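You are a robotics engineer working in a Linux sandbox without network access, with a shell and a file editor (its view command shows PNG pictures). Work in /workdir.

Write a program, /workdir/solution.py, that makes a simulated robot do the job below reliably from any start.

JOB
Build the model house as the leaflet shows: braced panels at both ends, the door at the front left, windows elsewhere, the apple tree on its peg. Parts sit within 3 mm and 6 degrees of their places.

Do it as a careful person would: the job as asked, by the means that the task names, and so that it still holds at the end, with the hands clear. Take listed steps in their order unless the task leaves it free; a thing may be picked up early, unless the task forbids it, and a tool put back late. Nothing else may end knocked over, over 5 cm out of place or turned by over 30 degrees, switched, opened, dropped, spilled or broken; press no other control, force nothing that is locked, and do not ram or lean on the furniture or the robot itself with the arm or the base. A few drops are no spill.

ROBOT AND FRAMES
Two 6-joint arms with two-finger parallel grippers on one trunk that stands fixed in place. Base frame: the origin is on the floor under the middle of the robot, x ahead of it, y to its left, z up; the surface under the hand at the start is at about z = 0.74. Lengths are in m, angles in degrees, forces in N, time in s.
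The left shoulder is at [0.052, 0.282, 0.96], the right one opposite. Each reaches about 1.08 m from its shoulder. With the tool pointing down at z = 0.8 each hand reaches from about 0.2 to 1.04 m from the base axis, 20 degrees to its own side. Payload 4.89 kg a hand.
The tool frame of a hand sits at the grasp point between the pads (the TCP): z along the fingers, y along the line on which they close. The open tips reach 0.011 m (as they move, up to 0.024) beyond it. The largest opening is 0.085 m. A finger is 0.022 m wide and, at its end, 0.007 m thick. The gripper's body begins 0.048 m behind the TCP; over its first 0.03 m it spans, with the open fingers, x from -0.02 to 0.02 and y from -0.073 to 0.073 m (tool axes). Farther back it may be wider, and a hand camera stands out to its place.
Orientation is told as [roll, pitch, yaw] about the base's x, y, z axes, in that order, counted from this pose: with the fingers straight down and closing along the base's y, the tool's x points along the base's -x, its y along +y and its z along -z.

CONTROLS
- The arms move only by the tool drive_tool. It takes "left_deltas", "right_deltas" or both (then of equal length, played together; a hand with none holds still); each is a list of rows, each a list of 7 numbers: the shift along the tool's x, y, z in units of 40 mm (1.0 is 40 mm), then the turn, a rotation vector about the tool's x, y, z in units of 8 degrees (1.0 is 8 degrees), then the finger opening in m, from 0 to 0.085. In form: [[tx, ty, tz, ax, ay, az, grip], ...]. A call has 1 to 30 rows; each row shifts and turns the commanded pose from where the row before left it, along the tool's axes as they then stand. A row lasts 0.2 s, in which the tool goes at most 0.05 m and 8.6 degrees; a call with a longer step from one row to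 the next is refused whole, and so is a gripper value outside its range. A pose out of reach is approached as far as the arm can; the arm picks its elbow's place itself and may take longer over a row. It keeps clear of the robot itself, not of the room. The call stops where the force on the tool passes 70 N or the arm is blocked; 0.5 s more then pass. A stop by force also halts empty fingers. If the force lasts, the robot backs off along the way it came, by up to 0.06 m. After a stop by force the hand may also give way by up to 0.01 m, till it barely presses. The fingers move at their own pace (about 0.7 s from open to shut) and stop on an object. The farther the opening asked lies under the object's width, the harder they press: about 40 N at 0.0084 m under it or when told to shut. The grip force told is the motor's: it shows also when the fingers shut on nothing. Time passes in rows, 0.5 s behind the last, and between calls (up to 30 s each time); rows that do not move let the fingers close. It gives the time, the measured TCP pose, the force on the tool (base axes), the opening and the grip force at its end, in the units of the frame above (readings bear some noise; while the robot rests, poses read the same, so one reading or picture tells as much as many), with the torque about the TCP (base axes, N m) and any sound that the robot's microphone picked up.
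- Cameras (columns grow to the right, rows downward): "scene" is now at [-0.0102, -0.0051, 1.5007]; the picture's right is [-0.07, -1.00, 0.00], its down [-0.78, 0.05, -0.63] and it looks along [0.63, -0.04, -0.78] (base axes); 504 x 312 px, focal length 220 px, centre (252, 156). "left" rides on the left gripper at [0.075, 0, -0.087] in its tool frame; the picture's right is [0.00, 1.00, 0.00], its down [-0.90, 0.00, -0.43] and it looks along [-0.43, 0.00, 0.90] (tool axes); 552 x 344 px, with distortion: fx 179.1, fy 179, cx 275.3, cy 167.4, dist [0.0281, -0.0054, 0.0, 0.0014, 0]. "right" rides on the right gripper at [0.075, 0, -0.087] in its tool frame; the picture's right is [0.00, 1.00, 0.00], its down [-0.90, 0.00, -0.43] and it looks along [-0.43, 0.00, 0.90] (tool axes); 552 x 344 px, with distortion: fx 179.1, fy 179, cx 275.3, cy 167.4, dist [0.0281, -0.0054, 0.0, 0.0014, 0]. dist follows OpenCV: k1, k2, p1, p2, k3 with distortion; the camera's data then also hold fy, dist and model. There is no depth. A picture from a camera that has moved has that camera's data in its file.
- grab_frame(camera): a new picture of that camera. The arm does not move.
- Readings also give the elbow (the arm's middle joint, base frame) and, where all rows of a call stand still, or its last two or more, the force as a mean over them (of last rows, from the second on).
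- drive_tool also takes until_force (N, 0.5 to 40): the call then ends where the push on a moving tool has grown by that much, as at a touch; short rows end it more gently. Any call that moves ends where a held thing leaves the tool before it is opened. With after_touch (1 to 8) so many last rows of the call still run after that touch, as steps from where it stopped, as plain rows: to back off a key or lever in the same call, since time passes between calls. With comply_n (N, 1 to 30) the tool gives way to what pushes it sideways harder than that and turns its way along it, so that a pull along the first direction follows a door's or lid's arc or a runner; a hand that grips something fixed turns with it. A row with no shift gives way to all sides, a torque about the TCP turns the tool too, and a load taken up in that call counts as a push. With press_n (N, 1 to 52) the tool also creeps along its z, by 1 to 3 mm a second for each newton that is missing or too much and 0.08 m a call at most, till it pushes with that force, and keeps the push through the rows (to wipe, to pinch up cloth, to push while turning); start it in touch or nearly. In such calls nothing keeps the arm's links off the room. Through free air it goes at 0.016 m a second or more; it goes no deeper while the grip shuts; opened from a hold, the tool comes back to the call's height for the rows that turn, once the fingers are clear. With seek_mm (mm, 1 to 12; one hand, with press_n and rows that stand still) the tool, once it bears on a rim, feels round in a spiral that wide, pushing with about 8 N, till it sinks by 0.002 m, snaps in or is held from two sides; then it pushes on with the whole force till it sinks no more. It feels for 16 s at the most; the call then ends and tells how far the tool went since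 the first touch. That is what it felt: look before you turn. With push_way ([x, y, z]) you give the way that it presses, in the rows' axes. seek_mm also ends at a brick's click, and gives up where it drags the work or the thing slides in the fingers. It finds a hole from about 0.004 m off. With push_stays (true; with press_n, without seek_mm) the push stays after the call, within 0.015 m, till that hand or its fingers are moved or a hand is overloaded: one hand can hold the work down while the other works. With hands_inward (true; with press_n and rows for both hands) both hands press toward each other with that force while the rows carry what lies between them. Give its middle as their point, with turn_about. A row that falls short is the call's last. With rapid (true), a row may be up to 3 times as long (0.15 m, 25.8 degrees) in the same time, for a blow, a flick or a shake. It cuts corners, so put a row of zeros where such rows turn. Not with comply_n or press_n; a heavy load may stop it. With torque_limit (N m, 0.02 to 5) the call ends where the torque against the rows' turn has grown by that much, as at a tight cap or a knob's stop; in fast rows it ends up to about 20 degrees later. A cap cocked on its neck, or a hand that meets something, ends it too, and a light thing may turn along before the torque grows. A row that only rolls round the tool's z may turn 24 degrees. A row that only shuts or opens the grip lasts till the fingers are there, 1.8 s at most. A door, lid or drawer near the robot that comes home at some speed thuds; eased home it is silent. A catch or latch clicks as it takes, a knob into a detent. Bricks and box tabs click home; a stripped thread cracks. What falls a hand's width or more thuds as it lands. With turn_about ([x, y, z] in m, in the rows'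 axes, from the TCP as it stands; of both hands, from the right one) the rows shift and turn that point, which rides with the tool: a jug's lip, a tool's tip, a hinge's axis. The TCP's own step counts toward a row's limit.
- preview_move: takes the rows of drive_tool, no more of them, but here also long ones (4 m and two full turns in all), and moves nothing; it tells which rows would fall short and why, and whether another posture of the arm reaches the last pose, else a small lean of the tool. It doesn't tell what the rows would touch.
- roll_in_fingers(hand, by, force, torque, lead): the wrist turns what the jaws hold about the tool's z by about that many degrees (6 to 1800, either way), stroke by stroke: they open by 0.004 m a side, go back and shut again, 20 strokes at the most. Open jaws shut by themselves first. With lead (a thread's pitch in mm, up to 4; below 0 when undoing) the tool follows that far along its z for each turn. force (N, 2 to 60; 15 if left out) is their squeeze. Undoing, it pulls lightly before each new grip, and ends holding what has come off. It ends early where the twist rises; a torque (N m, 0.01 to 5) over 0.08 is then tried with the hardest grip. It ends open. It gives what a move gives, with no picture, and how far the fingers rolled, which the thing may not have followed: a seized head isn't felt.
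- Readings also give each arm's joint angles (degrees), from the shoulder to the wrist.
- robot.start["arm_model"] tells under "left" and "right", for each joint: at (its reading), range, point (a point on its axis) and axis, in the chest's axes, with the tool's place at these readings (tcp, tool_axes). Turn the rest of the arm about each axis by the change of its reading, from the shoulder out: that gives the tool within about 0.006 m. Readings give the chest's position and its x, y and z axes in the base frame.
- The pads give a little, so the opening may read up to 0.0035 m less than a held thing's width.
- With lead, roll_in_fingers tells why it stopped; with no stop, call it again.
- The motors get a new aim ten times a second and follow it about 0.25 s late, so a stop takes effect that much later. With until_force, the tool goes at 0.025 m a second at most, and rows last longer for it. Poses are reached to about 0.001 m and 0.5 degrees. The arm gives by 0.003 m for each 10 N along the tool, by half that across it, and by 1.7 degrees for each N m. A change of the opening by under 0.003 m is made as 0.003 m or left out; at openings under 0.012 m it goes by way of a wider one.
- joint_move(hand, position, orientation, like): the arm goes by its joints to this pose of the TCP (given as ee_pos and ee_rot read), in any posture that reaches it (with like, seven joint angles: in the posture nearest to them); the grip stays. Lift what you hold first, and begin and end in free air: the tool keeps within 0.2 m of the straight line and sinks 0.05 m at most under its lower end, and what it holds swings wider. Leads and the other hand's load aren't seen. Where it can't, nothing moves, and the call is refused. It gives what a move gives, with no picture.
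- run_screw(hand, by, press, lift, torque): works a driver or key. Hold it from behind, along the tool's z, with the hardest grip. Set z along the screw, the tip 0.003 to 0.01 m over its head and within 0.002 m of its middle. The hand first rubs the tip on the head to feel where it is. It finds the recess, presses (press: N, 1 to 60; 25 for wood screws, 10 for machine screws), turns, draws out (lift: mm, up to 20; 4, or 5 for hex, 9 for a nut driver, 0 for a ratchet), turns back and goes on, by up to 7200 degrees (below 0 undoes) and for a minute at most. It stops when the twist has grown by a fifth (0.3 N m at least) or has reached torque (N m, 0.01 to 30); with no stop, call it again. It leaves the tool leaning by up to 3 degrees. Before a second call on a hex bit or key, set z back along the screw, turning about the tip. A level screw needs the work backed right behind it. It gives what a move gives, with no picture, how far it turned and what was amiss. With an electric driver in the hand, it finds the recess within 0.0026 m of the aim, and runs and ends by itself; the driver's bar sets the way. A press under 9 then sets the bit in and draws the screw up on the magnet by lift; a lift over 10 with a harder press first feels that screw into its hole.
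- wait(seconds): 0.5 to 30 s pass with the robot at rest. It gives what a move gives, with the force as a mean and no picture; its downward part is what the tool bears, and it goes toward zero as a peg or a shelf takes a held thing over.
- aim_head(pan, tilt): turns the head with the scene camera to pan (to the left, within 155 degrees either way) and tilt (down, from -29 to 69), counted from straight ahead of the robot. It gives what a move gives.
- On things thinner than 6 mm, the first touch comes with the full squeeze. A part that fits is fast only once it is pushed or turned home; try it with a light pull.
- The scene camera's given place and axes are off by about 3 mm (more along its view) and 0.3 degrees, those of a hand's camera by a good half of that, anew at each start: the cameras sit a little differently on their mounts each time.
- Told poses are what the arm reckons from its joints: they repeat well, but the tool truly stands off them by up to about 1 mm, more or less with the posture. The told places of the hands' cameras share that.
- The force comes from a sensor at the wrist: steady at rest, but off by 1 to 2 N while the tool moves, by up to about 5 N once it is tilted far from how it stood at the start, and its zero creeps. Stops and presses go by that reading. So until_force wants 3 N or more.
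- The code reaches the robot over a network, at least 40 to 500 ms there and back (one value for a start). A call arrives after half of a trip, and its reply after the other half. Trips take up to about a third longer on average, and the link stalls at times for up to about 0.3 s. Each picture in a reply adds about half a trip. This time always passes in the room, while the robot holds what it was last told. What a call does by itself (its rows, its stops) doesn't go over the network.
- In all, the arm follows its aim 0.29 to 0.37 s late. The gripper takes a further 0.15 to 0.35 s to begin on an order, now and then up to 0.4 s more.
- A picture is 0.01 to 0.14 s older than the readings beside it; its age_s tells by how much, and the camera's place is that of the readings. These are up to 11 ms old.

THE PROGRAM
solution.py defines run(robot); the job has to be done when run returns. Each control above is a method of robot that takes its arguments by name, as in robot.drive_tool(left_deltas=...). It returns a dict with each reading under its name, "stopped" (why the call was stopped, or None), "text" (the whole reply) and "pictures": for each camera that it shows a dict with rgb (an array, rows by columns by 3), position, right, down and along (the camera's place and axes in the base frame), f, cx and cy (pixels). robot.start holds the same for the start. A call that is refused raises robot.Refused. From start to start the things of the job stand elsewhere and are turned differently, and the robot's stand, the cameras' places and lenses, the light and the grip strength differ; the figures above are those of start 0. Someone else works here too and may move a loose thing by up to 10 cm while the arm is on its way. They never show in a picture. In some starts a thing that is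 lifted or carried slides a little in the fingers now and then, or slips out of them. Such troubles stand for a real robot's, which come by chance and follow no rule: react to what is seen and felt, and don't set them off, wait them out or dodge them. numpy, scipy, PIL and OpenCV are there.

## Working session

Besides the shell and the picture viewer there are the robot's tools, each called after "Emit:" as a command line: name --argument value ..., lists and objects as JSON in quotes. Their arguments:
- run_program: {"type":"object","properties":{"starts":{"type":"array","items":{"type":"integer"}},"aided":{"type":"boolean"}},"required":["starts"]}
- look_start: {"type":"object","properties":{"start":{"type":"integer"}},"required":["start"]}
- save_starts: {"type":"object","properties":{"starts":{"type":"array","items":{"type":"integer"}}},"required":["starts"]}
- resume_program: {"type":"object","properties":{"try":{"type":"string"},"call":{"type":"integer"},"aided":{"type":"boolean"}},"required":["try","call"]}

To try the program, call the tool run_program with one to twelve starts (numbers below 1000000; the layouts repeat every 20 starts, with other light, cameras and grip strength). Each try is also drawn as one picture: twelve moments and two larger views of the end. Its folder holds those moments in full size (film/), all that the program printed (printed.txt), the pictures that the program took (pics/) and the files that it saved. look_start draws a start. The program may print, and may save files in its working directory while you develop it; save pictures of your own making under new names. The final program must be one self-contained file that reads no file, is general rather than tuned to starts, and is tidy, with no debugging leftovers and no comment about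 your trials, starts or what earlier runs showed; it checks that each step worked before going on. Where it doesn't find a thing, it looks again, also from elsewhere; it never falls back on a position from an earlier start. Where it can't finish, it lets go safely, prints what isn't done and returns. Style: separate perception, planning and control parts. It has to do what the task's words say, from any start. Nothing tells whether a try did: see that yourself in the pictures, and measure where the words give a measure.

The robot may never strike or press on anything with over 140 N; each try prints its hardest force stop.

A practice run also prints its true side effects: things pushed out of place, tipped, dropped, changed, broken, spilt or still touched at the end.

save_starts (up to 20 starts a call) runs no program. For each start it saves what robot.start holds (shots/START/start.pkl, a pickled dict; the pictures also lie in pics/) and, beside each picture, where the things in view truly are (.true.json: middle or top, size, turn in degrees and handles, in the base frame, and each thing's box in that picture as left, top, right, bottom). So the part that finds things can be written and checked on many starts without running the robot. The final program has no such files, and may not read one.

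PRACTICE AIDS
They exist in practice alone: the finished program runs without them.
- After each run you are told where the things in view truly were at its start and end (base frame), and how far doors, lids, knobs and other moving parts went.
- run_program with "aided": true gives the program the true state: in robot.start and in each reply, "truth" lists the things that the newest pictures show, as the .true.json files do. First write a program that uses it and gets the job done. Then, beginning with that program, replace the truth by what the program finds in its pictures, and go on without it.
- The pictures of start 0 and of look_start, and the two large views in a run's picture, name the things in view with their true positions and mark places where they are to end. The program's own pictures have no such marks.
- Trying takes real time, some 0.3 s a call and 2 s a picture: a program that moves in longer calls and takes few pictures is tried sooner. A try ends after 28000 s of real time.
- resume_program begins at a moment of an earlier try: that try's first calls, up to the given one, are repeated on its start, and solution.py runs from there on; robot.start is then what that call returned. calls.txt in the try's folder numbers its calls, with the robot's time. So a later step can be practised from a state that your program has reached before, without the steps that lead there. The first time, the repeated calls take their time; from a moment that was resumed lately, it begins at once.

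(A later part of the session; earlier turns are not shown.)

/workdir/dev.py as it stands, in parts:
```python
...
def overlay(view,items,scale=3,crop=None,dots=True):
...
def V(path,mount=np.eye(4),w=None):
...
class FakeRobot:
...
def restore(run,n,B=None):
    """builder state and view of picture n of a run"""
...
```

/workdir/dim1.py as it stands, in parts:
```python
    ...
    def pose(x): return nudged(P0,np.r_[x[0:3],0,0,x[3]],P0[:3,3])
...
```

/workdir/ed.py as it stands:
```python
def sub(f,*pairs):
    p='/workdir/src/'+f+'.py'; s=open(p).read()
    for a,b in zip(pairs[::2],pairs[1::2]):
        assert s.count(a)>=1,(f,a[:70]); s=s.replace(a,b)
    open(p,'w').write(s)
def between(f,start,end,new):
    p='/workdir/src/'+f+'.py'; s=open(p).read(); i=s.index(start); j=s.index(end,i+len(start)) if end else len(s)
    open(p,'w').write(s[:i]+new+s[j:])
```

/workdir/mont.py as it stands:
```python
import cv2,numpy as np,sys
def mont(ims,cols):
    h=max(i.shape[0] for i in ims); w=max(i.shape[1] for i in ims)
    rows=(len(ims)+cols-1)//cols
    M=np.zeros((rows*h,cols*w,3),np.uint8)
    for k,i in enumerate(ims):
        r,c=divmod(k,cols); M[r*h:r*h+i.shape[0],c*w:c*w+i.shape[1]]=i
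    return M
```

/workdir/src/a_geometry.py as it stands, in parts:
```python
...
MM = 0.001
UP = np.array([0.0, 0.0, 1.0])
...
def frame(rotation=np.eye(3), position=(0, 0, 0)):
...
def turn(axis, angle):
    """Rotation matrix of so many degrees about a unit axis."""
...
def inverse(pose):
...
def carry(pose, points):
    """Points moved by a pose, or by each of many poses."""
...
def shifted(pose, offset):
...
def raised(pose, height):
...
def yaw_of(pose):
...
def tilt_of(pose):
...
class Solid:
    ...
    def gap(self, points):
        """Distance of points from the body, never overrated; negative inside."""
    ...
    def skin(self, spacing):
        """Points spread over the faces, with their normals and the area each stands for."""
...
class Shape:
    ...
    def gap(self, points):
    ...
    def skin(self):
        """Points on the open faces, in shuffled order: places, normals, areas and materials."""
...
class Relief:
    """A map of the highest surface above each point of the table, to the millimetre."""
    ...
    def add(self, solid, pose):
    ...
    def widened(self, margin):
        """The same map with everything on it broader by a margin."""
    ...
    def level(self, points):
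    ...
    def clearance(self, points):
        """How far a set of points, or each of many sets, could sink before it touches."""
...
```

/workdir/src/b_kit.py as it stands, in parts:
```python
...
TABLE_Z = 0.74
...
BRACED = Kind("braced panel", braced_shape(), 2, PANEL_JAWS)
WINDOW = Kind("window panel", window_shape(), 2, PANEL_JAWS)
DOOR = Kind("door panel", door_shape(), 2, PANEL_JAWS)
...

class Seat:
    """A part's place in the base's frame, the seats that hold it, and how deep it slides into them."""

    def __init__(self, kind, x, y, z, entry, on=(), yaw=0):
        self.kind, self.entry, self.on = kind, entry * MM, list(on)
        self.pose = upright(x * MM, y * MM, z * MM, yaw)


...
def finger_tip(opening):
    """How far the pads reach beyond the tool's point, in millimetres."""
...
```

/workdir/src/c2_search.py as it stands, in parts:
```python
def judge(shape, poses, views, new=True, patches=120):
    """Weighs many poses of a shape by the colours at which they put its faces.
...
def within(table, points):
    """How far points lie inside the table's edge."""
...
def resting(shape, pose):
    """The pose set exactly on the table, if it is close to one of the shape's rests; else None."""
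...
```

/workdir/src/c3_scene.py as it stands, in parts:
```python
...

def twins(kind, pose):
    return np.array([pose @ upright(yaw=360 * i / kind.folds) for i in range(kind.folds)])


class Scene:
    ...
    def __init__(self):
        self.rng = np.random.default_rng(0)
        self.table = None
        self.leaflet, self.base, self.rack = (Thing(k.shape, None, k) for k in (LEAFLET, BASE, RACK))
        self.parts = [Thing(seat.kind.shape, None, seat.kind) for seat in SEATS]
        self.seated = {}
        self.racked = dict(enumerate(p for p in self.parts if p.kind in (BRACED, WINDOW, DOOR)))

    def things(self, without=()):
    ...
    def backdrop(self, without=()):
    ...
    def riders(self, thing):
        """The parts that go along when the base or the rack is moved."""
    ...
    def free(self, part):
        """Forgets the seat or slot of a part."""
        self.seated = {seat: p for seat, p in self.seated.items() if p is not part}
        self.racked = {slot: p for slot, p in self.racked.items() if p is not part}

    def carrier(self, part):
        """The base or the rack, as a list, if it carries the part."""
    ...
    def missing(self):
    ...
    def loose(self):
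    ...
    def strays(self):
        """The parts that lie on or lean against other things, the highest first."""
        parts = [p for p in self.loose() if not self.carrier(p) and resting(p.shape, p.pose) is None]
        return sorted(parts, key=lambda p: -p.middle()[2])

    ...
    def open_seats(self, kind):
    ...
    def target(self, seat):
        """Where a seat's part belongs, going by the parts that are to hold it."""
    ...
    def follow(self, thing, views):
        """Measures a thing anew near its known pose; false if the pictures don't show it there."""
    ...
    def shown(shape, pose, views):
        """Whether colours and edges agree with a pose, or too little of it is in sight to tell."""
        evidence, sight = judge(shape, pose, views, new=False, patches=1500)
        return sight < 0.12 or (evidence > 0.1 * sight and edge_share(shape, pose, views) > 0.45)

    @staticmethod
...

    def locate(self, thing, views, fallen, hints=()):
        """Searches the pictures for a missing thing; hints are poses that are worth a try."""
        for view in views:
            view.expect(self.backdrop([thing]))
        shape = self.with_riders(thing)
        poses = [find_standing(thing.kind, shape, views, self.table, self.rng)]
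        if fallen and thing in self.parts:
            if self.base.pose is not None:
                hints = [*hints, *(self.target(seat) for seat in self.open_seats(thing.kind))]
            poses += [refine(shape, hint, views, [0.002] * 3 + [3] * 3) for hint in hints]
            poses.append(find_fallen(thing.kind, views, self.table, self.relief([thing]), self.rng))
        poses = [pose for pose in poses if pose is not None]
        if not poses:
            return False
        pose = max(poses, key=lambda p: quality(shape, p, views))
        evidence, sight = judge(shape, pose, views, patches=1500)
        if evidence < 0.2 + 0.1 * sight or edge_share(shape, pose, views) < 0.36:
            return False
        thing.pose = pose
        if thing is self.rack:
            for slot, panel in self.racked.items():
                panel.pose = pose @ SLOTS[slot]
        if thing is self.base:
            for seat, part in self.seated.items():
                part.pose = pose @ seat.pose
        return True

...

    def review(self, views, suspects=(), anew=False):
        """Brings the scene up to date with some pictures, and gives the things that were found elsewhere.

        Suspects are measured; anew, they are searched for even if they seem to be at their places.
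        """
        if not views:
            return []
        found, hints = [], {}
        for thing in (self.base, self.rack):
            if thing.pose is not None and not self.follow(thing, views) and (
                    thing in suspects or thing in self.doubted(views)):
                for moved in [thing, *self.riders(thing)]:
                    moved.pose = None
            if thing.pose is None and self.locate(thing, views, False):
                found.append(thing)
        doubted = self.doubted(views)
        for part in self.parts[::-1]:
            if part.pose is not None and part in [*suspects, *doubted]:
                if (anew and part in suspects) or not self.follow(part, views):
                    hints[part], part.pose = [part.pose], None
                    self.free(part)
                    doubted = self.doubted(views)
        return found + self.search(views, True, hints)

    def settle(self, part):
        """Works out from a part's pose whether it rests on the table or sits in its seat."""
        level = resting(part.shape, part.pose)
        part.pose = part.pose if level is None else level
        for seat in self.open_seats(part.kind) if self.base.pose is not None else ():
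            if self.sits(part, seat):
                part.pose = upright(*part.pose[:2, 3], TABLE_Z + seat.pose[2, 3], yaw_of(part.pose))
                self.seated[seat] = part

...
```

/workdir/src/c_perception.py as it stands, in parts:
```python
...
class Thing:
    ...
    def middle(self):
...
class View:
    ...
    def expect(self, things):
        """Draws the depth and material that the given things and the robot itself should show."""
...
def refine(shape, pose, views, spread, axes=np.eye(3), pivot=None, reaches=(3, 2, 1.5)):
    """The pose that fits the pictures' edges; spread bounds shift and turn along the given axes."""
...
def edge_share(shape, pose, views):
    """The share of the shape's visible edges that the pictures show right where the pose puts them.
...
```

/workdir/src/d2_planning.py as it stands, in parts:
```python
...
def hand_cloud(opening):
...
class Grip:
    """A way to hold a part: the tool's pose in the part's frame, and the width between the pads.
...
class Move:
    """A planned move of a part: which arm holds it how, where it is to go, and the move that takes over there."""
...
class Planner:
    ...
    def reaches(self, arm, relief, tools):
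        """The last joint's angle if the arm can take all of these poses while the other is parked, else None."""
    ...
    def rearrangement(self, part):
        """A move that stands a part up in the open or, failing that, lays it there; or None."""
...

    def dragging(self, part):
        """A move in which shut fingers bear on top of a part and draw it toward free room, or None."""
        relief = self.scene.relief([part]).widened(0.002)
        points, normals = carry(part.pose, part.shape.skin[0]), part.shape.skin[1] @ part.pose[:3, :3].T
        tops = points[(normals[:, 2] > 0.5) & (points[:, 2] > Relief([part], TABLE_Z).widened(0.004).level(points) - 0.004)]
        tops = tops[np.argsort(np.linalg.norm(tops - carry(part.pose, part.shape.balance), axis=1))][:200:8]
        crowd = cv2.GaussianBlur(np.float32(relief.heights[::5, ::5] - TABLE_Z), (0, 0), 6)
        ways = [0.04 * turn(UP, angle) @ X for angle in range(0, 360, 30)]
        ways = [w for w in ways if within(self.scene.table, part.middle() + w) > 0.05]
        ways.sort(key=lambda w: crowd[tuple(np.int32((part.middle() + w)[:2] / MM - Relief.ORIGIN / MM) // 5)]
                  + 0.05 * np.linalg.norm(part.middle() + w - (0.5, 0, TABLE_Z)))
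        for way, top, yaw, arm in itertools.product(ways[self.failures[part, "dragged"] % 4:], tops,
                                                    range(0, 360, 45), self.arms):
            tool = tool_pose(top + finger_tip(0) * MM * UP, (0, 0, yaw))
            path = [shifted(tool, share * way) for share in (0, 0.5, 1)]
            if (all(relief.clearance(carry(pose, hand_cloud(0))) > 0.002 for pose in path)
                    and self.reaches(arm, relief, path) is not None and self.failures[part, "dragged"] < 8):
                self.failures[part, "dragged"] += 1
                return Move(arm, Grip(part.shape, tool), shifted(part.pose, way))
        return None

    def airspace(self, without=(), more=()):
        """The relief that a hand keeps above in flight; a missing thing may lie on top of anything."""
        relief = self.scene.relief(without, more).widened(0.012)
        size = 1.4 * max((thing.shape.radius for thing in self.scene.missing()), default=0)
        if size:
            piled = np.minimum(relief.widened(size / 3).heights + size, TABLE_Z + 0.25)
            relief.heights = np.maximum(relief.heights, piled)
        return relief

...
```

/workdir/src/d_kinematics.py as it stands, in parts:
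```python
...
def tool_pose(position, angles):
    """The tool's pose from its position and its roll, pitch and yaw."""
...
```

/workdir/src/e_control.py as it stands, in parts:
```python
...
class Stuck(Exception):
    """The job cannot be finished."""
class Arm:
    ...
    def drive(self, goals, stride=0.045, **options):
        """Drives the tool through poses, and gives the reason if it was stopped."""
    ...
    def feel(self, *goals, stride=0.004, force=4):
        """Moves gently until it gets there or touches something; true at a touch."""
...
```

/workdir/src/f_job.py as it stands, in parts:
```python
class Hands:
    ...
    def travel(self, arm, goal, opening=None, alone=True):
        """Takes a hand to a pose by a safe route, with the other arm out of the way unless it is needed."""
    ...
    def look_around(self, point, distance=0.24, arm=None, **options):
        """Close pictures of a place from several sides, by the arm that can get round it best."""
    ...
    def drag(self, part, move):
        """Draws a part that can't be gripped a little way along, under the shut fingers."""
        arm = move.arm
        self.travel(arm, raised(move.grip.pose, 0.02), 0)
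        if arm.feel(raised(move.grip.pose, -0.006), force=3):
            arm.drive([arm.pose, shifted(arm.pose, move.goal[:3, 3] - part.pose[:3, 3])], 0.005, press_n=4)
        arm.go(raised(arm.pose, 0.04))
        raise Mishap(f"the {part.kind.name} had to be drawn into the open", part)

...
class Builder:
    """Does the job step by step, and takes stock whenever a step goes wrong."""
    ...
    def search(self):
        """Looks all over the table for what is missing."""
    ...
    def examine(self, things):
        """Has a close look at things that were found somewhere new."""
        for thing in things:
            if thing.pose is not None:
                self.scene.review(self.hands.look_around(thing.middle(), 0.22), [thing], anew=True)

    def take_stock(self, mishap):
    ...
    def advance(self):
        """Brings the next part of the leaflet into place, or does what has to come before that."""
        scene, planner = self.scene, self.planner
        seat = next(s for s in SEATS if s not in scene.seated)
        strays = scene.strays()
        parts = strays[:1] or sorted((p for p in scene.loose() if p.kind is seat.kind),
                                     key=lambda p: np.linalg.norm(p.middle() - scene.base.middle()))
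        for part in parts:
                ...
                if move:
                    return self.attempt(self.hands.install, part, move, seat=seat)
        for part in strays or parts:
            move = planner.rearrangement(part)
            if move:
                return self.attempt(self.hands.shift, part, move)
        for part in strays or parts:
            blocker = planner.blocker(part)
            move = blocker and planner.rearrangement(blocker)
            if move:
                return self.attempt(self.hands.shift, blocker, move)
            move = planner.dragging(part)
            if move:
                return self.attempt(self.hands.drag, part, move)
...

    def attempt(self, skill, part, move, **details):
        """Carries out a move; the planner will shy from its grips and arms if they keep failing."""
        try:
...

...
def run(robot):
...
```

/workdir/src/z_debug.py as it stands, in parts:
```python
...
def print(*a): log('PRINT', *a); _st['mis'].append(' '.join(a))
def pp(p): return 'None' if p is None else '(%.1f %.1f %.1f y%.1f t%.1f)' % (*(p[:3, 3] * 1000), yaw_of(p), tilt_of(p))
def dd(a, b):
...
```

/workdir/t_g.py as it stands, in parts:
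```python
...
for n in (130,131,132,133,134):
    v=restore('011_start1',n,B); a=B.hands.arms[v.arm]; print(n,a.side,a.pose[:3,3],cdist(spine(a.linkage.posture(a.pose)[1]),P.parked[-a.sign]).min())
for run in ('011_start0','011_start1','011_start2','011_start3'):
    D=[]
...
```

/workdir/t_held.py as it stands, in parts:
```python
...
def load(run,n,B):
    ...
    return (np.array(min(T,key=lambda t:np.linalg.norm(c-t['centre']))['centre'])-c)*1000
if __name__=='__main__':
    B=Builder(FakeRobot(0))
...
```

```bash
cd /workdir; L=runs/013_start8/log.txt; echo lifts $(grep -c "DO " $L); grep -E "PRINT|SLID" $L | awk '$1>2000' | cut -c1-120; awk '/DO install 15/{if(n)printf "%d ",c; n=1; c=0} /lower/{c++}' $L; echo; awk '$1>600 && $1<690' runs/013_start7/log.txt | grep -v "follow base" | cut -c1-170 | head -24
python - <<'E'
from dev import *
ims=[cv2.imread(f'runs/013_start9/p{n:03d}.png') for n in (92,93,94,95)]
cv2.imwrite('v/a.png',mont(ims,2))
E
```

```text
lifts 229
2241.4   SLID p305 [-0.15  0.08  4.13] [-0.   -0.27 -0.03] w0.0181 [0.6  0.64] e0.88 
2454.7   SLID p337 [-0.71 -0.32  2.69] [ 0.09 -0.75 -0.12] w0.0181 [0.6  0.64] e0.87 
2543.2 PRINT Looking again: the roof slipped out of the fingers.
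2778.2   SLID p383 [ 0.72 -0.17  7.03] [-0.01  0.31 -0.24] w0.0181 [0.62 0.65] e0.92 
2870.2   SLID p397 [-0.09 -0.33  4.  ] [ 0.03  0.09 -0.28] w0.0181 [0.59 0.63] e0.91 
3374.6 PRINT Looking again: the roof slipped out of the fingers.
3894.9   SLID p551 [-0.54  0.19  4.98] [-0.06 -0.52 -0.13] w0.0181 [0.61 0.66] e0.87 
4598.0   SLID p655 [0.13 0.56 4.46] [-0.16 -0.3  -0.09] w0.0181 [0.63 0.65] e0.85 
4688.4   SLID p668 [-0.29  0.59  2.96] [-0.14 -0.36 -0.17] w0.0181 [0.59 0.64] e0.93 
5060.6   SLID p722 [-0.57  0.48  3.98] [-0.11 -0.37 -0.12] w0.0181 [0.6  0.65] e0.91 
5427.4   SLID p776 [0.66 0.13 5.22] [-0.16 -0.05 -0.07] w0.0181 [0.61 0.66] e0.89 
5703.0   SLID p817 [-0.57  0.19  3.94] [-0.02 -0.29 -0.31] w0.0181 [0.6  0.65] e0.85 
6033.1   SLID p866 [-0.29  0.43  6.45] [-0.12 -0.49 -0.16] w0.0181 [0.63 0.67] e0.94 
6075.4   SLID p872 [0.18 0.39 6.42] [-0.15  0.02 -0.19] w0.0181 [0.63 0.66] e0.94 
6406.1   SLID p921 [0.06 0.28 3.61] [-0.11 -0.18 -0.1 ] w0.0181 [0.61 0.65] e0.93 
6465.9   SLID p930 [0.26 0.43 7.33] [-0.04 -0.12 -0.12] w0.0181 [0.62 0.67] e0.91 
6619.3 PRINT Looking again: the roof slipped out of the fingers.
6992.5   SLID p1003 [-0.74  0.05  6.55] [-0.01 -0.94 -0.19] w0.0181 [0.65 0.67] e0.87 
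7146.7   SLID p1025 [ 0.87 -0.4   4.05] [-0.05 -0.14 -0.05] w0.0181 [0.64 0.66] e0.90 
7308.5   SLID p1048 [-0.2  -0.29  5.73] [ 0.11 -0.23 -0.14] w0.0181 [0.64 0.66] e0.91 
7432.3 PRINT Looking again: the roof slipped out of the fingers.
7581.0   SLID p1086 [-0.5   0.18  5.66] [-0.09 -0.37 -0.22] w0.0181 [0.64 0.67] e0.92 
7728.3   SLID p1108 [0.01 0.06 6.56] [-0.1  -0.15 -0.15] w0.0181 [0.64 0.67] e0.93 
7788.4   SLID p1117 [0.18 0.58 6.5 ] [-0.02 -0.15 -0.18] w0.0181 [0.64 0.68] e0.93 
7849.9   SLID p1126 [0.26 0.3  4.  ] [-0.11 -0.17 -0.1 ] w0.0181 [0.62 0.66] e0.90 
7940.6 PRINT Looking again: the roof slipped out of the fingers.
8092.1   SLID p1160 [ 0.18 -0.37  4.64] [ 0.02 -0.22 -0.11] w0.0181 [0.61 0.64] e0.88 
8155.5   SLID p1169 [-0.13 -0.12  5.03] [-0.05 -0.2  -0.22] w0.0181 [0.61 0.63] e0.91 
8385.5 PRINT Stopped: too many steps went wrong. Not in place: 1 x roof, 1 x ridge strip, 2 x chimney, 1 x apple tree
1 1 1 1 1 1 1 1 1 1 1 1 1 1 1 1 1 1 1 1 1 1 1 1 1 1 1 1 1 1 1 1 1 1 1 1 1 1 1 1 1 1 1 1 1 1 1 1 1 1 1 1 1 1 1 1 1 1 1 1 1 1 1 1 1 2 1 1 1 1 1 1 1 1 0 1 1 1 1 1 1 1 1 1 1 0 1 1 1 1 1 1 1 0 1 1 1 1 1 
 609.2   follow post True p77 d[1.0 -1.6 0.0|-0.0 0.0 0.8] [0.7  0.96] e0.89 TRUE [ 0.5 -0.4  0.5] y0 t0
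 617.7   held p78 [-0.5   0.13 -0.42] [ 0.28 -0.16  0.05] w0.0219 [0.49 0.5 ] e0.73 TRUE [ 0.8 -0.4  0.1] y0 t1
 621.4   lower d[0.4 -0.3 11.1|0.0 -0.1 0.2] F [-0.2, 0.2, 0.5] [0.0, 0.07, 0.0]
 622.3   held p79 [0. 0. 0.] [ 0. -0.  0.] w0.0219 [0.49 0.5 ] e0.70 TRUE [ 0.  -0.2  0.2] y-0 t0
 625.9   lower d[-0.1 -0.2 10.5|0.0 -0.1 -0.2] F [0.3, -0.1, -0.2] [0.01, 0.17, -0.02]
 626.8   held p80 [ 0. -0.  0.] [-0. -0. -0.] w0.0219 [0.49 0.5 ] e0.69 TRUE [ 0.7 -0.8  0.4] y0 t0
 630.2   lower d[-0.1 -0.5 11.1|0.0 0.0 0.2] F [0.3, -0.1, 1.5] [0.0, 0.13, -0.02]
 631.1   held p81 [-0.  0. -0.] [ 0. -0.  0.] w0.0219 [0.49 0.5 ] e0.71 TRUE [ 0.7 -0.  -0.2] y0 t1
 634.5   lower d[0.2 0.2 10.9|0.2 -0.1 0.4] F [0.6, -0.5, 1.2] [-0.02, 0.09, -0.04]
 635.5   held p82 [-0.  0. -0.] [-0.  0.  0.] w0.0219 [0.49 0.5 ] e0.76 TRUE [ 0.5 -0.2  0.7] y-0 t0
 639.1   lower d[0.5 -0.2 10.0|0.2 -0.1 -0.1] F [1.4, 0.1, -0.9] [0.01, 0.06, 0.0]
 640.0   held p83 [-0. -0. -0.] [-0.  0. -0.] w0.0219 [0.49 0.5 ] e0.74 TRUE [ 0.2 -0.7 -0.1] y0 t0
 643.5   lower d[0.0 -0.5 11.6|-0.2 -0.1 0.3] F [0.4, 0.1, 0.7] [0.03, 0.04, -0.01]
 644.5   held p84 [-0.  0. -0.] [0. 0. 0.] w0.0219 [0.49 0.5 ] e0.75 TRUE [ 0.2 -0.   0.5] y-0 t0
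 648.0   lower d[0.6 -0.2 11.2|0.1 -0.2 0.0] F [0.4, 0.1, 0.1] [-0.01, 0.05, -0.01]
 648.9   held p85 [ 1.14  0.18 -2.2 ] [-0.03  0.    0.  ] w0.0219 [0.5 0.5] e0.76 TRUE [ 0.5  0.5 -1.4] y0 t1
 652.3   lower d[-1.0 -0.5 13.0|-0.4 0.4 -0.0] F [0.3, 0.2, 0.8] [-0.08, 0.02, 0.01]
 653.2   held p86 [0. 0. 0.] [-0.  0.  0.] w0.0219 [0.5 0.5] e0.74 TRUE [ 0.7  0.6 -1.8] y0 t1
 656.6   lower d[0.4 -0.3 13.2|-0.3 -0.2 -0.1] F [0.2, 0.5, 0.8] [0.05, 0.04, -0.02]
 657.5   held p87 [ 0.22 -0.16  0.8 ] [-0.05  0.27 -0.03] w0.0219 [0.5  0.51] e0.76 TRUE [-0.1  0.4 -1.3] y0 t1
 660.9   lower d[-0.2 -0.0 12.8|0.2 0.2 -0.2] F [0.0, 0.0, 0.6] [0.03, 0.03, -0.02]
 661.8   held p88 [-0.  0. -0.] [-0. -0.  0.] w0.0219 [0.5 0.5] e0.75 TRUE [ 0.5 -0.2 -0.8] y0 t1
 665.3   lower d[-0.1 0.2 12.4|0.2 0.2 0.4] F [-0.2, 0.5, 0.6] [-0.06, 0.07, 0.01]
 666.2   held p89 [-0.01 -0.   -0.  ] [-0.  0. -0.] w0.0219 [0.5  0.51] e0.73 TRUE [ 0.3  0.2 -0.6] y-0 t1
```

View /workdir/v/a.png

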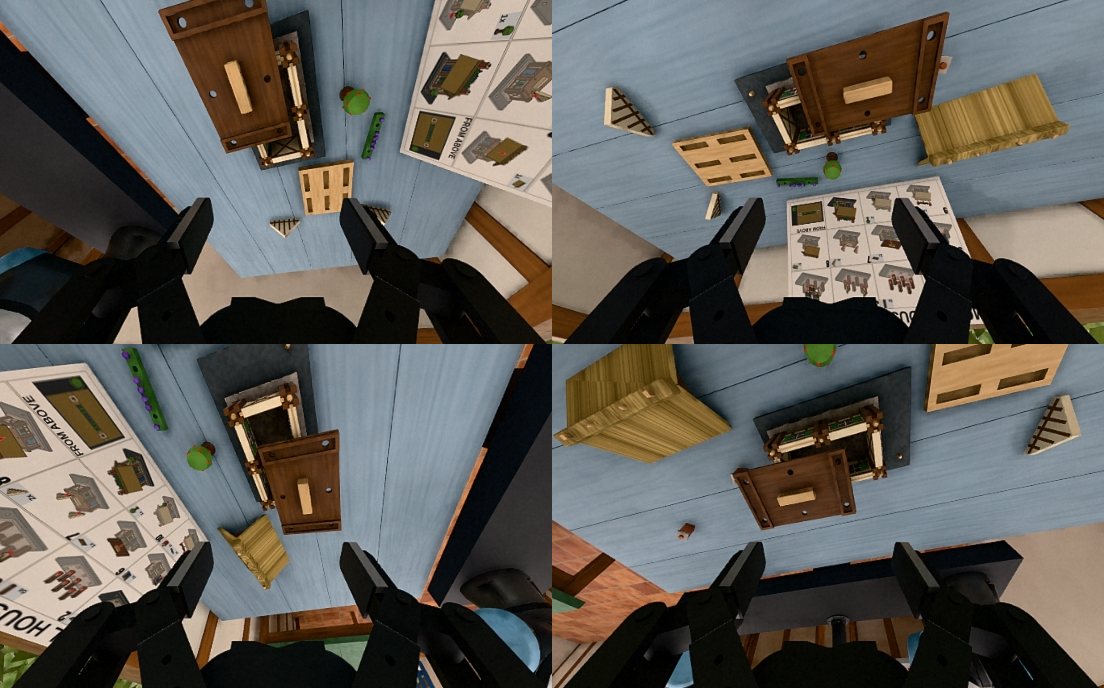

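```bash
cd /workdir; awk '$1>575 && $1<760' runs/013_start7/log.txt | grep -E "DO|follow|PRINT|lower" | cut -c1-150 | awk 'NR<14 || NR>36'; grep mount runs/013_start7/log.txt
python - <<'E'
from dev import *
B=Builder(FakeRobot(7)); ims=[]
for n in (78,84,90,93):
    v=restore('013_start7',n,B); s=B.scene; a=B.hands.arms[v.arm]; v.expect(s.backdrop([a.load]))
    im=overlay(v,[(a.load.shape,a.load.pose)],4,None)
    v.expect(s.backdrop([s.base])); im2=overlay(v,[(s.base.shape,s.base.pose)],4,None)
    ims.append(im2[4*70:4*210,4*205:4*345])
cv2.imwrite('v/a.png',mont(ims,2))
E
```

```text
 581.7   follow base True p73 d[0.3 -0.1 0.0|0.0 0.0 0.0] [0.68 0.89] e0.98 TRUE [-0.6  0.3  0. ] y-0 t0
 586.2   lower d[0.1 -0.1 0.0|-0.1 -0.4 -0.1] F [0.8, 0.1, 0.9] [-0.02, 0.05, 0.01]
 588.7   follow base True p74 d[-0.1 -0.0 0.0|0.0 0.0 0.0] [0.87 1.05] e0.96 TRUE [-0.5  0.4  0. ] y-0 t0
 588.7   follow post True p74 d[-0.5 -0.0 0.0|0.0 0.0 -0.2] [0.48 0.52] e0.90 TRUE [-0.   0.2  0.5] y-0 t0
 588.7 DO install 3 post right g[ 2.  0. 60.] w22 lean 15>15  p74 real 752
 601.1   follow base True p75 d[-0.3 -0.0 0.0|0.0 0.0 -0.4] [0.83 1.08] e0.94 TRUE [-0.3  0.6  0. ] y0 t0
 609.2   follow post True p77 d[1.0 -1.6 0.0|-0.0 0.0 0.8] [0.7  0.96] e0.89 TRUE [ 0.5 -0.4  0.5] y0 t0
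 617.7   follow base True p78 d[0.4 0.0 0.0|0.0 0.0 0.1] [0.63 0.79] e0.92 TRUE [-0.7  0.5  0. ] y-0 t0
 621.4   lower d[0.4 -0.3 11.1|0.0 -0.1 0.2] F [-0.2, 0.2, 0.5] [0.0, 0.07, 0.0]
 622.3   follow base True p79 d[-0.4 -0.0 0.0|0.0 0.0 -0.1] [0.63 0.78] e0.97 TRUE [-0.2  0.6  0. ] y0 t0
 625.9   lower d[-0.1 -0.2 10.5|0.0 -0.1 -0.2] F [0.3, -0.1, -0.2] [0.01, 0.17, -0.02]
 626.8   follow base True p80 d[0.4 0.2 0.0|0.0 0.0 0.1] [0.62 0.76] e0.91 TRUE [-0.6  0.3  0. ] y-0 t0
 630.2   lower d[-0.1 -0.5 11.1|0.0 0.0 0.2] F [0.3, -0.1, 1.5] [0.0, 0.13, -0.02]
 682.9   lower d[-0.3 -1.1 10.7|-0.2 -0.3 -0.2] F [3.1, -0.1, -1.7] [0.09, -0.16, 0.03]
 683.8   follow base True p93 d[0.4 -0.3 0.0|0.0 0.0 -0.0] [0.61 0.77] e0.90 TRUE [-0.7  0.4  0. ] y0 t0
 687.4   lower d[0.8 -0.2 12.3|0.1 -0.3 -0.1] F [0.3, -0.1, 0.8] [0.07, 0.05, -0.01]
 688.3 PRINT Looking again: the post does not go into its place.
 719.4   follow base True p98 d[-0.2 1.0 0.0|0.0 0.0 0.1] [2.67 3.44] e0.97 TRUE [-0.4 -0.5  0. ] y-0 t0
 719.4   follow rack True p98 d[-0.4 1.1 0.0|0.0 0.0 0.2] [1.23 1.33] e0.87 
 719.4   follow post True p98 d[-0.4 0.2 0.0|0.0 0.0 -0.6] [1.79 2.36] e0.86 TRUE [ 0.3 -0.2  0.5] y1 t0
 719.4 DO install 3 post right g[ 0.  0. 60.] w22 lean 0>0  p98 real 966
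 729.6   follow base True p99 d[-0.2 -0.9 0.0|0.0 0.0 -0.1] [0.72 0.95] e0.97 TRUE [-0.3  0.4  0. ] y0 t0
 739.7   follow post True p101 d[-0.3 -0.0 0.0|0.0 0.0 -0.1] [0.96 1.09] e0.95 TRUE [0.3 0.  0.5] y1 t0
 748.3   follow base True p102 d[-0.2 0.0 0.0|0.0 0.0 0.1] [0.36 0.49] e0.96 TRUE [-0.2  0.4  0. ] y-0 t0
 752.7   lower d[0.2 0.1 0.1|0.0 0.4 -0.1] F [1.3, -0.3, 0.8] [0.04, 0.2, 0.0]
 755.1   follow base True p103 d[0.1 -0.1 0.0|0.0 0.0 -0.1] [0.64 0.83] e0.99 TRUE [-0.3  0.5  0. ] y0 t0
 755.1   follow post True p103 d[-0.1 0.3 0.0|0.0 0.0 -0.2] [0.47 0.51] e0.88 TRUE [0.  0.2 0.5] y0 t0
 755.1 DO install 4 post right g[ 0.  0. 60.] w22 lean 0>0  p103 real 1011
 759.5   follow base True p104 d[-0.2 0.4 0.0|0.0 0.0 -0.0] [0.84 1.07] e0.99 TRUE [-0.   0.1  0. ] y0 t0
 101.0 mount 7 d[-1.2 0.5 1.3|-0.1 0.2 -0.3] (357.1 -19.3 740.0 y6.4 t0.0)
 152.3 mount 7 d[-0.0 -1.5 4.0|-0.3 -0.0 0.3] (356.3 -18.9 740.0 y6.0 t0.0)
```

View /workdir/v/a.png

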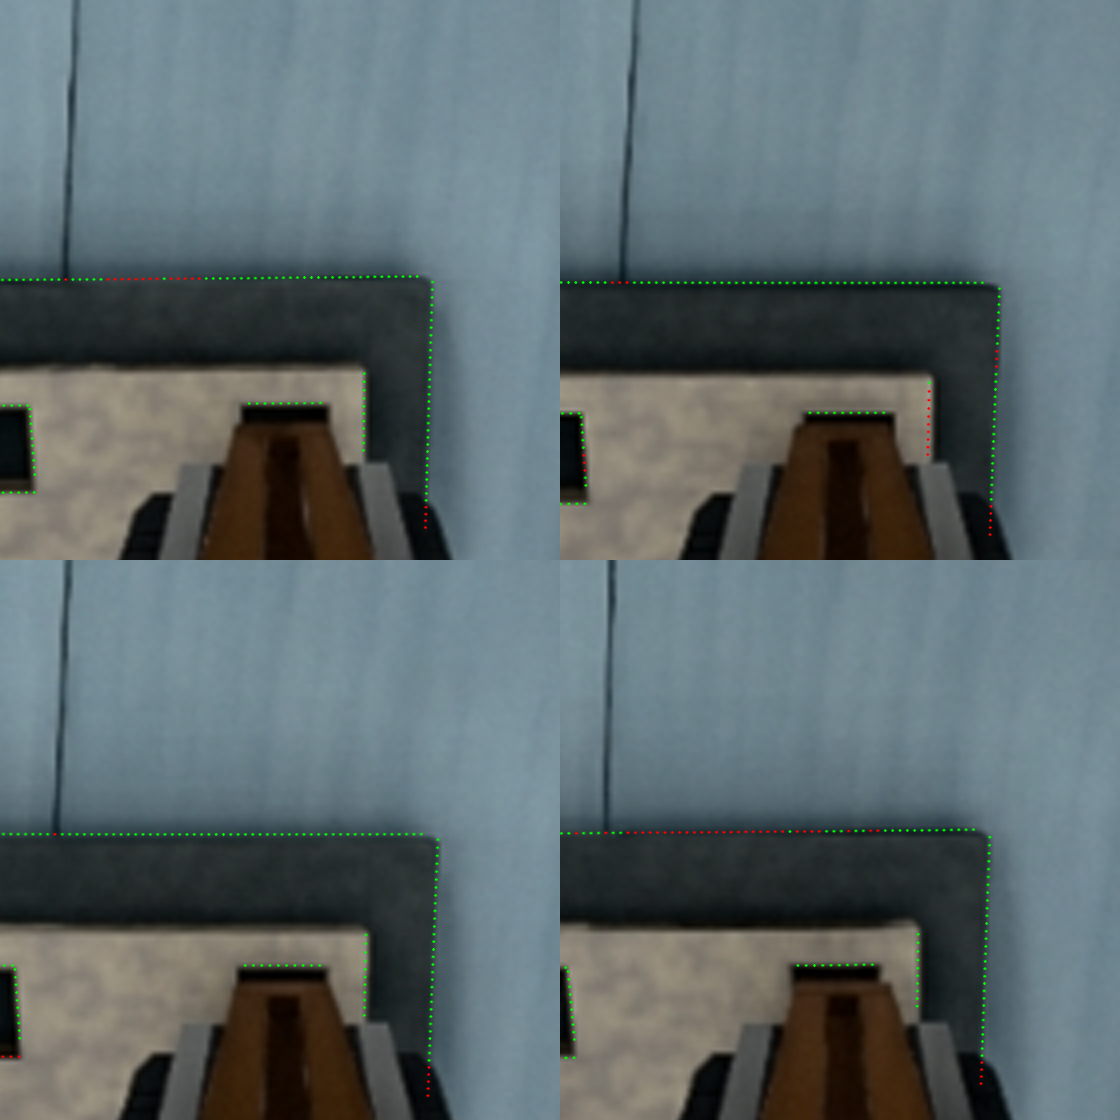

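```bash
cd /workdir; grep -h -B3 "slipped" runs/012_start1/log.txt runs/013_start7/log.txt runs/013_start8/log.txt | grep -B1 "left the tool" | cut -c1-110; cat t_plan.py; python t_plan.py 2>&1 | cut -c1-150
```

```text
 717.4   follow roof True p105 d[1.8 -0.6 -0.0|0.0 0.0 -0.2] [1.68 1.77] e0.89 
 724.0    CALL 338 [] stopped in row 6 (left hand): the held thing left the tool; the commanded pose is now th
--
1118.4   follow gable True p156 d[1.2 -3.0 0.0|0.0 0.0 1.4] [1.08 1.23] e0.90 TRUE [ 0.7 -0.1  0.7] y0 t0
1126.8    CALL 521 [] stopped in row 13 (right hand): the held thing left the tool; the commanded pose is now 
--
1237.5   follow roof True p172 d[1.4 0.2 0.0|-0.0 -0.0 0.5] [1.7  1.75] e0.88 
1243.2    CALL 568 [] stopped in row 1 (left hand): the held thing left the tool; the commanded pose is now th
--
2531.7   follow roof True p349 d[-0.0 -0.0 0.0|0.0 0.0 0.2] [1.66 1.76] e0.87 
2541.1    CALL 1116 [] stopped in row 18 (right hand): the held thing left the tool; the commanded pose is now
--
3363.2   follow roof True p472 d[-0.1 0.6 0.0|0.0 0.0 0.0] [1.67 1.77] e0.87 
3372.4    CALL 1525 [] stopped in row 18 (right hand): the held thing left the tool; the commanded pose is now
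--
6610.5   follow roof True p952 d[0.0 -0.1 0.0|0.0 0.0 -0.0] [1.66 1.76] e0.88 
6617.2    CALL 3152 [] stopped in row 7 (right hand): the held thing left the tool; the commanded pose is now 
--
7423.4   follow roof True p1065 d[-0.1 -0.1 0.0|0.0 0.0 0.1] [1.71 1.76] e0.92 
7430.2    CALL 3527 [] stopped in row 8 (left hand): the held thing left the tool; the commanded pose is now t
--
7932.6   follow roof True p1139 d[0.3 -0.3 0.0|0.0 0.0 0.0] [1.66 1.76] e0.89 
7938.5    CALL 3778 [] stopped in row 4 (right hand): the held thing left the tool; the commanded pose is now 
from dev import *
B=Builder(FakeRobot(2)); sc=B.scene; restore('010_start2',43,B); P=B.planner
def leg(m,pose): return '%s g%s w%.0f lean %.0f>%.0f'%(m.arm.side,np.round(m.grip.pose[:3,3]*1000),m.grip.width*1000,lean_of(pose@m.grip.pose),lean_of(m.goal@m.grip.pose))
for kind in (POST,WINDOW,LOFT,GABLE,ROOF,RIDGE,CHIMNEY,TREE):
    part=[p for p in sc.loose() if p.kind is kind][0]; old=part.pose; sc.free(part); seen=set()
    for rest in kind.shape.rests[1:]:
        key=(round(rest[2,2],1),round(rest[2,3],3))
        if key in seen: continue
        seen.add(key); part.pose=upright(.55,.17,.74,20)@rest; t=time.time(); P.failures.clear(); m=P.rearrangement(part)
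        print(kind.name,'up',rest[2,:3],(leg(m,part.pose),leg(m.then,m.goal) if m.then else '','tilt%.0f'%tilt_of((m.then or m).goal)) if m else None,'%.1fs'%(time.time()-t))
    part.pose=old
post up [1. 0. 0.] ('left g[18.  0. 48.] w22 lean 30>60', '', 'tilt0') 0.9s
post up [-0.  0. -1.] ('left g[ 0.  0. 31.] w22 lean 0>0', '', 'tilt180') 10.2s
window panel up [1. 0. 0.] ('left g[ 4.  0. 54.] w12 lean 60>30', '', 'tilt0') 3.1s
window panel up [ 0. -1.  0.] ('right g[  0. -16.  32.] w61 lean 0>45', 'left g[ 0.  0. 55.] w12 lean 45>0', 'tilt0') 1.2s
window panel up [-0.  0. -1.] ('right g[ 0.  0. 26.] w12 lean 0>68', 'left g[ 0. -2. 34.] w61 lean 68>45', 'tilt0') 2.1s
loft floor up [0. 1. 0.] ('left g[ 0.  7. 32.] w60 lean 60>30', '', 'tilt0') 2.2s
loft floor up [-1.  0.  0.] ('left g[-9.  0. 36.] w16 lean 60>30', '', 'tilt0') 1.3s
loft floor up [-0.  0. -1.] None 0.3s
gable up [1. 0. 0.] ('right g[16. -0. 30.] w61 lean 0>45', 'left g[  0. -28.  34.] w14 lean 45>45', 'tilt0') 1.6s
gable up [-0.   -0.71 -0.71] ('right g[  0. -15.  -1.] w14 lean 0>68', 'left g[ 0.  0. 57.] w14 lean 68>0', 'tilt0') 1.1s
roof up [-0.   0.8 -0.6] ('right g[ 0. 64.  7.] w5 lean 8>68', 'left g[ 0.  0. 92.] w18 lean 68>0', 'tilt0') 2.5s
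roof up [1. 0. 0.] ('left g[24.  0. 94.] w18 lean 60>30', '', 'tilt0') 2.1s
roof up [-0.  0. -1.] ('right g[ -0. -64.   7.] w5 lean 45>68', 'left g[ 0.  0. 92.] w18 lean 68>0', 'tilt0') 1.4s
ridge strip up [1. 0. 0.] ('right g[46.  0.  9.] w16 lean 0>45', 'left g[ 0.  0. 27.] w16 lean 45>0', 'tilt0') 6.5s
ridge strip up [ 0. -1.  0.] ('right g[ -0. -21.  12.] w25 lean 0>45', 'left g[-37.   0.  29.] w16 lean 45>15', 'tilt0') 0.9s
ridge strip up [-0.  0. -1.] ('left g[13.  0. -4.] w16 lean 45>68', 'right g[-32.   0.  27.] w16 lean 68>0', 'tilt0') 1.8s
chimney up [0.   1.   0.04] ('left g[ 0. 15. 42.] w24 lean 43>45', '', 'tilt0') 0.5s
chimney up [-0.  0. -1.] ('left g[0. 0. 9.] w24 lean 0>0', '', 'tilt180') 7.5s
apple tree up [-0.98  0.16  0.13] ('left g[-12.   0.  64.] w41 lean 38>45', '', 'tilt0') 0.9s
apple tree up [-0.28  0.04 -0.96] ('right g[-3.  0. 39.] w41 lean 3>67', 'left g[ 0. -5. 56.] w41 lean 67>45', 'tilt0') 3.6s
apple tree up [-0.  0. -1.] ('right g[ 0. -0. 45.] w41 lean 0>68', 'left g[ 5. -0. 56.] w41 lean 68>45', 'tilt0') 1.4s
```

```bash
cd /workdir; python - <<'E'
from ed import *
sub('b_kit','''

class Seat:''','''PANELS = (BRACED, WINDOW, DOOR)


class Seat:''')
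sub('c3_scene',
'''p for p in self.parts if p.kind in (BRACED, WINDOW, DOOR)))
''','''p for p in self.parts if p.kind in PANELS))
        self.cornered = set()
''',
'''        """Forgets the seat or slot of a part."""
''','''        """Forgets the seat, slot or corner that a part was in."""
        self.cornered.discard(part)
''',
'''        """The parts that lie on or lean against other things, the highest first."""
        parts = [p for p in self.loose() if not self.carrier(p) and resting(p.shape, p.pose) is None]
''','''        """The parts that lie on, lean against or are hemmed in by other things, the highest first."""
        parts = [p for p in self.loose()
                 if p in self.cornered or (not self.carrier(p) and resting(p.shape, p.pose) is None)]
''',
'''        return sight < 0.12 or (evidence > 0.1 * sight and edge_share(shape, pose, views) > 0.45)
''','''        edges = edge_share(shape, pose, views)
        return sight < 0.12 or (edges > 0.45 and evidence > sight * min(0.1, 0.7 - edges))
''',
'''    def locate(self, thing, views, fallen, hints=()):
''','''    def berths(self, kind):
        """Poses that a dropped part is apt to fall into: its open seats and the empty slots of the rack."""
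        poses = [self.target(seat) for seat in self.open_seats(kind)] if self.base.pose is not None else []
        if kind in PANELS and self.rack.pose is not None:
            poses += [self.rack.pose @ slot @ frame(turn(X, lean), MM * UP)
                      for index, slot in enumerate(SLOTS) if index not in self.racked for lean in (-13, 0, 13)]
        return poses

    def locate(self, thing, views, fallen, hints=()):
''',
'''        if fallen and thing in self.parts:
            if self.base.pose is not None:
                hints = [*hints, *(self.target(seat) for seat in self.open_seats(thing.kind))]
            poses += [refine(shape, hint, views, [0.002] * 3 + [3] * 3) for hint in hints]
''','''        poses += [refine(shape, hint, views, [0.002] * 3 + [3] * 3) for hint in hints]
        if fallen and thing in self.parts:
            poses += [refine(shape, hint, views, [0.002] * 3 + [3] * 3) for hint in self.berths(thing.kind)]
''')
between('c3_scene','''    def review(self''','''    def settle(self''','''    def review(self, views, suspects=(), anew=False):
        """Brings the scene up to date with some pictures, and gives the things that were found elsewhere.

        What is missing comes first, since it may hide other things. Suspects are then measured;
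        anew, they are searched for even if they seem to be at their places.
        """
        if not views:
            return []
        found, hints = self.search(views, True), {}
        for thing in (self.base, self.rack):
            if thing.pose is not None and not self.follow(thing, views) and (
                    thing in suspects or thing in self.doubted(views)):
                for moved in [thing, *self.riders(thing)]:
                    moved.pose = None
                found += self.search(views, True)
        doubted = self.doubted(views)
        for part in self.parts[::-1]:
            if part.pose is not None and part not in found and part in [*suspects, *doubted]:
                if (anew and part in suspects) or not self.follow(part, views):
                    hints[part], part.pose = [part.pose], None
                    self.free(part)
                    doubted = self.doubted(views)
        return found + (self.search(views, True, hints) if hints else [])

''')
sub('f_job','''        """Has a close look at things that were found somewhere new."""
        for thing in things:
            if thing.pose is not None:
                self.scene.review(self.hands.look_around(thing.middle(), 0.22), [thing], anew=True)
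''','''        """Has close looks at things that were found somewhere new, until two in a row agree."""
        for thing in things:
            for distance in (0.22, 0.19, 0.25):
                before = thing.pose
                if before is not None:
                    self.scene.review(self.hands.look_around(thing.middle(), distance), [thing], anew=True)
                if thing.pose is None or lie_alike(thing.shape, before, thing.pose):
                    break
''')
sub('c3_scene','''def twins(kind, pose):''','''def lie_alike(shape, pose, other):
    """Whether a shape takes up about the same room in two poses."""
    return shape.gap(carry(inverse(other) @ pose, shape.corners)).max() < 0.005


def twins(kind, pose):''')
between('f_job','''        for part in strays or parts:
            blocker = planner''','''    def attempt(''','''        for part in strays or parts:
            blocker, drag = planner.blocker(part), planner.dragging(part)
            move = blocker and planner.rearrangement(blocker)
            if drag and (not move or blocker in scene.seated.values()):
                return self.attempt(self.hands.drag, part, drag)
            if move:
                scene.cornered.add(part)
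                return self.attempt(self.hands.shift, blocker, move)
        raise Stuck(f"there is no way to grip the {(strays or parts)[0].kind.name}")

''')
between('d2_planning','''    def dragging(''','''    def airspace(''','''    def dragging(self, part):
        """A move in which shut fingers bear on top of a part and draw it toward free room, or None."""
        relief, tried = self.scene.relief([part]).widened(0.002), self.failures[part, "dragged"]
        points, normals = carry(part.pose, part.shape.skin[0]), part.shape.skin[1] @ part.pose[:3, :3].T
        crest = Relief([part], TABLE_Z).widened(0.004).level(points)
        tops = points[(normals[:, 2] > 0.5) & (points[:, 2] > crest - 0.004)]
        tops = tops[np.argsort(np.linalg.norm(tops - carry(part.pose, part.shape.balance), axis=1))]
        crowd = copy.copy(relief)
        crowd.heights = cv2.blur(cv2.blur(relief.heights, (81, 81)), (81, 81))
        ends = [part.middle() + 0.04 * turn(UP, angle) @ X for angle in range(0, 360, 30)]
        ends = sorted((end for end in ends if within(self.scene.table, end) > 0.05),
                      key=lambda end: crowd.level(end) + 0.05 * np.linalg.norm(end - (0.5, 0, TABLE_Z)))
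        fingers = frame(position=-finger_tip(0) * MM * Z)
        turned = [(0, lean, yaw) for lean in (0, 20, -20, 35, -35) for yaw in range(0, 360, 30)]
        for end, angles, top in itertools.product(ends[tried // 2:][:4], turned, tops[::1 + len(tops) // 8]):
            tool, way = tool_pose(top, angles) @ fingers, end - part.middle()
            path = [raised(tool, 0.03), tool, shifted(tool, way / 2), shifted(tool, way)]
            if tried < 6 and all(relief.clearance(carry(pose, hand_cloud(0))) > 0.002 for pose in path):
                for arm in self.arms:
                    if self.reaches(arm, relief, path) is not None:
                        return Move(arm, Grip(part.shape, tool), shifted(part.pose, way))
        return None

''')
sub('f_job','''        arm = move.arm
        self.travel(arm, raised(move.grip.pose, 0.02), 0)
        if arm.feel(raised(move.grip.pose, -0.006), force=3):
            arm.drive([arm.pose, shifted(arm.pose, move.goal[:3, 3] - part.pose[:3, 3])], 0.005, press_n=4)
''','''        arm, way = move.arm, move.goal[:3, 3] - part.pose[:3, 3]
        self.planner.failures[part, "dragged"] += 1
        self.travel(arm, raised(move.grip.pose, 0.02), 0)
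        if arm.feel(raised(move.grip.pose, -0.006), force=3):
            arm.drive([arm.pose, shifted(arm.pose, way)], 0.005, press_n=4, push_way=(-UP @ arm.pose[:3, :3]).tolist())
''')
E
cat > t_rev.py <<'E'
from dev import *
def pp(p): return 'None' if p is None else '(%.1f %.1f %.1f y%.1f t%.1f)' % (*(p[:3, 3] * 1000), yaw_of(p), tilt_of(p))
def tn(th,truth):
    if th.pose is None: return ''
    c=th.middle(); T=[t for t in truth if {'ridge':'iris'}.get(th.kind.name.split()[0],th.kind.name.split()[0]) in t['name']]
    if not T: return ''
    t=min(T,key=lambda t:np.linalg.norm(c-t['centre'])); return 'TRUE %s t%s'%(np.round((np.array(t['centre'])-c)*1000,1),t.get('tilt'))
def review(run,ns,sus=()):
    B=Builder(FakeRobot(int(run.split('start')[1]))); V=[restore(run,n,B) for n in ns]; s=B.scene; t=time.time()
    every=[s.leaflet,s.base,s.rack]+s.parts; st=V[-1].state
    sus=[every[i] for m in st['mishaps'][-1:] for i in m[1]]
    f=s.review(V,sus)
    print(run,ns[-1],[(x.kind.name,pp(x.pose),tn(x,st['truth']),'e%.2f'%edge_share(x.shape,x.pose,[v.expect(s.backdrop([x])) for v in V]),np.array(judge(x.shape,x.pose,V,patches=1500))) for x in f],'missing',[x.kind.name for x in s.missing()],len(s.seated),'%.0fs'%(time.time()-t))
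    return B,V
if __name__=='__main__':
    review('013_start9',range(92,96)); review('013_start10',range(116,120)); review('013_start8',range(96,100)); review('013_start8',range(268,272))
    review('011_start0',range(143,147)); review('011_start1',range(123,127))
    B=Builder(FakeRobot(8)); restore('013_start8',276,B); p=B.scene.parts[16]; t=time.time(); m=B.planner.dragging(p); print(m and (m.arm.side,pp(m.grip.pose),pp(m.goal)),pp(p.pose),time.time()-t)
E
python t_rev.py
```

```text
013_start9 95 [('loft floor', '(530.6 -73.1 842.3 y-91.8 t7.0)', 'TRUE [0.9 0.1 0.4] t7', 'e0.90', array([4.44, 5.85], dtype=float32))] missing [] 12 4s
013_start10 119 [('window panel', '(896.5 -374.8 747.7 y-73.2 t15.2)', 'TRUE [-0.2  0.2 -0.2] t15', 'e0.84', array([1.27, 2.7 ], dtype=float32))] missing [] 10 3s
013_start8 99 [('braced panel', '(699.1 -353.6 786.2 y72.4 t92.8)', 'TRUE [ 0.3 -1.2 -0.6] t90', 'e0.57', array([1.28, 3.44], dtype=float32))] missing [] 7 3s
013_start8 271 [('ridge strip', '(510.3 -94.9 740.0 y-72.8 t0.0)', '', 'e0.65', array([2.07, 3.49], dtype=float32))] missing [] 16 3s
011_start0 146 [('gable', '(617.4 -68.3 851.2 y-90.1 t71.8)', 'TRUE [-1.3  0.5 -0.6] t71', 'e0.95', array([1.65, 3.4 ], dtype=float32)), ('chimney', '(552.0 -337.2 751.0 y-134.7 t87.7)', '', 'e0.81', array([2.23, 3.2 ], dtype=float32)), ('chimney', '(563.4 287.1 751.0 y-76.7 t87.7)', '', 'e0.36', array([0.64, 2.95], dtype=float32))] missing ['roof', 'ridge strip'] 14 16s
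011_start1 126 [('roof', '(608.7 117.7 694.0 y124.2 t28.2)', '', 'e0.39', array([0.56, 1.06], dtype=float32)), ('gable', '(615.4 -219.3 853.4 y-90.7 t70.7)', 'TRUE [ 0.2 -0.3 -0.4] t71', 'e0.97', array([1.5 , 3.39], dtype=float32)), ('ridge strip', '(604.6 242.5 731.9 y-98.9 t118.3)', '', 'e0.76', array([0.3 , 0.57], dtype=float32)), ('chimney', '(245.2 -325.9 751.0 y156.6 t87.7)', '', 'e0.75', array([1.08, 1.71], dtype=float32)), ('chimney', '(665.0 207.9 751.0 y-145.9 t87.7)', '', 'e0.65', array([0.73, 3.16], dtype=float32))] missing [] 14 16s
('right', '(512.3 -98.6 788.3 y0.0 t180.0)', '(470.6 -95.0 740.0 y-72.4 t0.0)') (510.6 -95.0 740.0 y-72.4 t0.0) 0.034999847412109375
```

```bash
cd /workdir; python - <<'E'
from dev import *
ims=[cv2.resize(cv2.imread(f'runs/011_start{s}/p{n:03d}.png'),None,fx=.75,fy=.75,interpolation=cv2.INTER_AREA) for s,ns in ((0,range(143,147)),(1,range(123,127))) for n in ns]
cv2.imwrite('v/a.png',mont(ims,3))
for s,n in ((0,146),(1,126)):
    print([ (t['name'],t['centre'],t.get('yaw'),t.get('tilt')) for t in restore(f'011_start{s}',n).state['truth'] if 'roof' in t['name']])
E
```

```text
[]
[]
```

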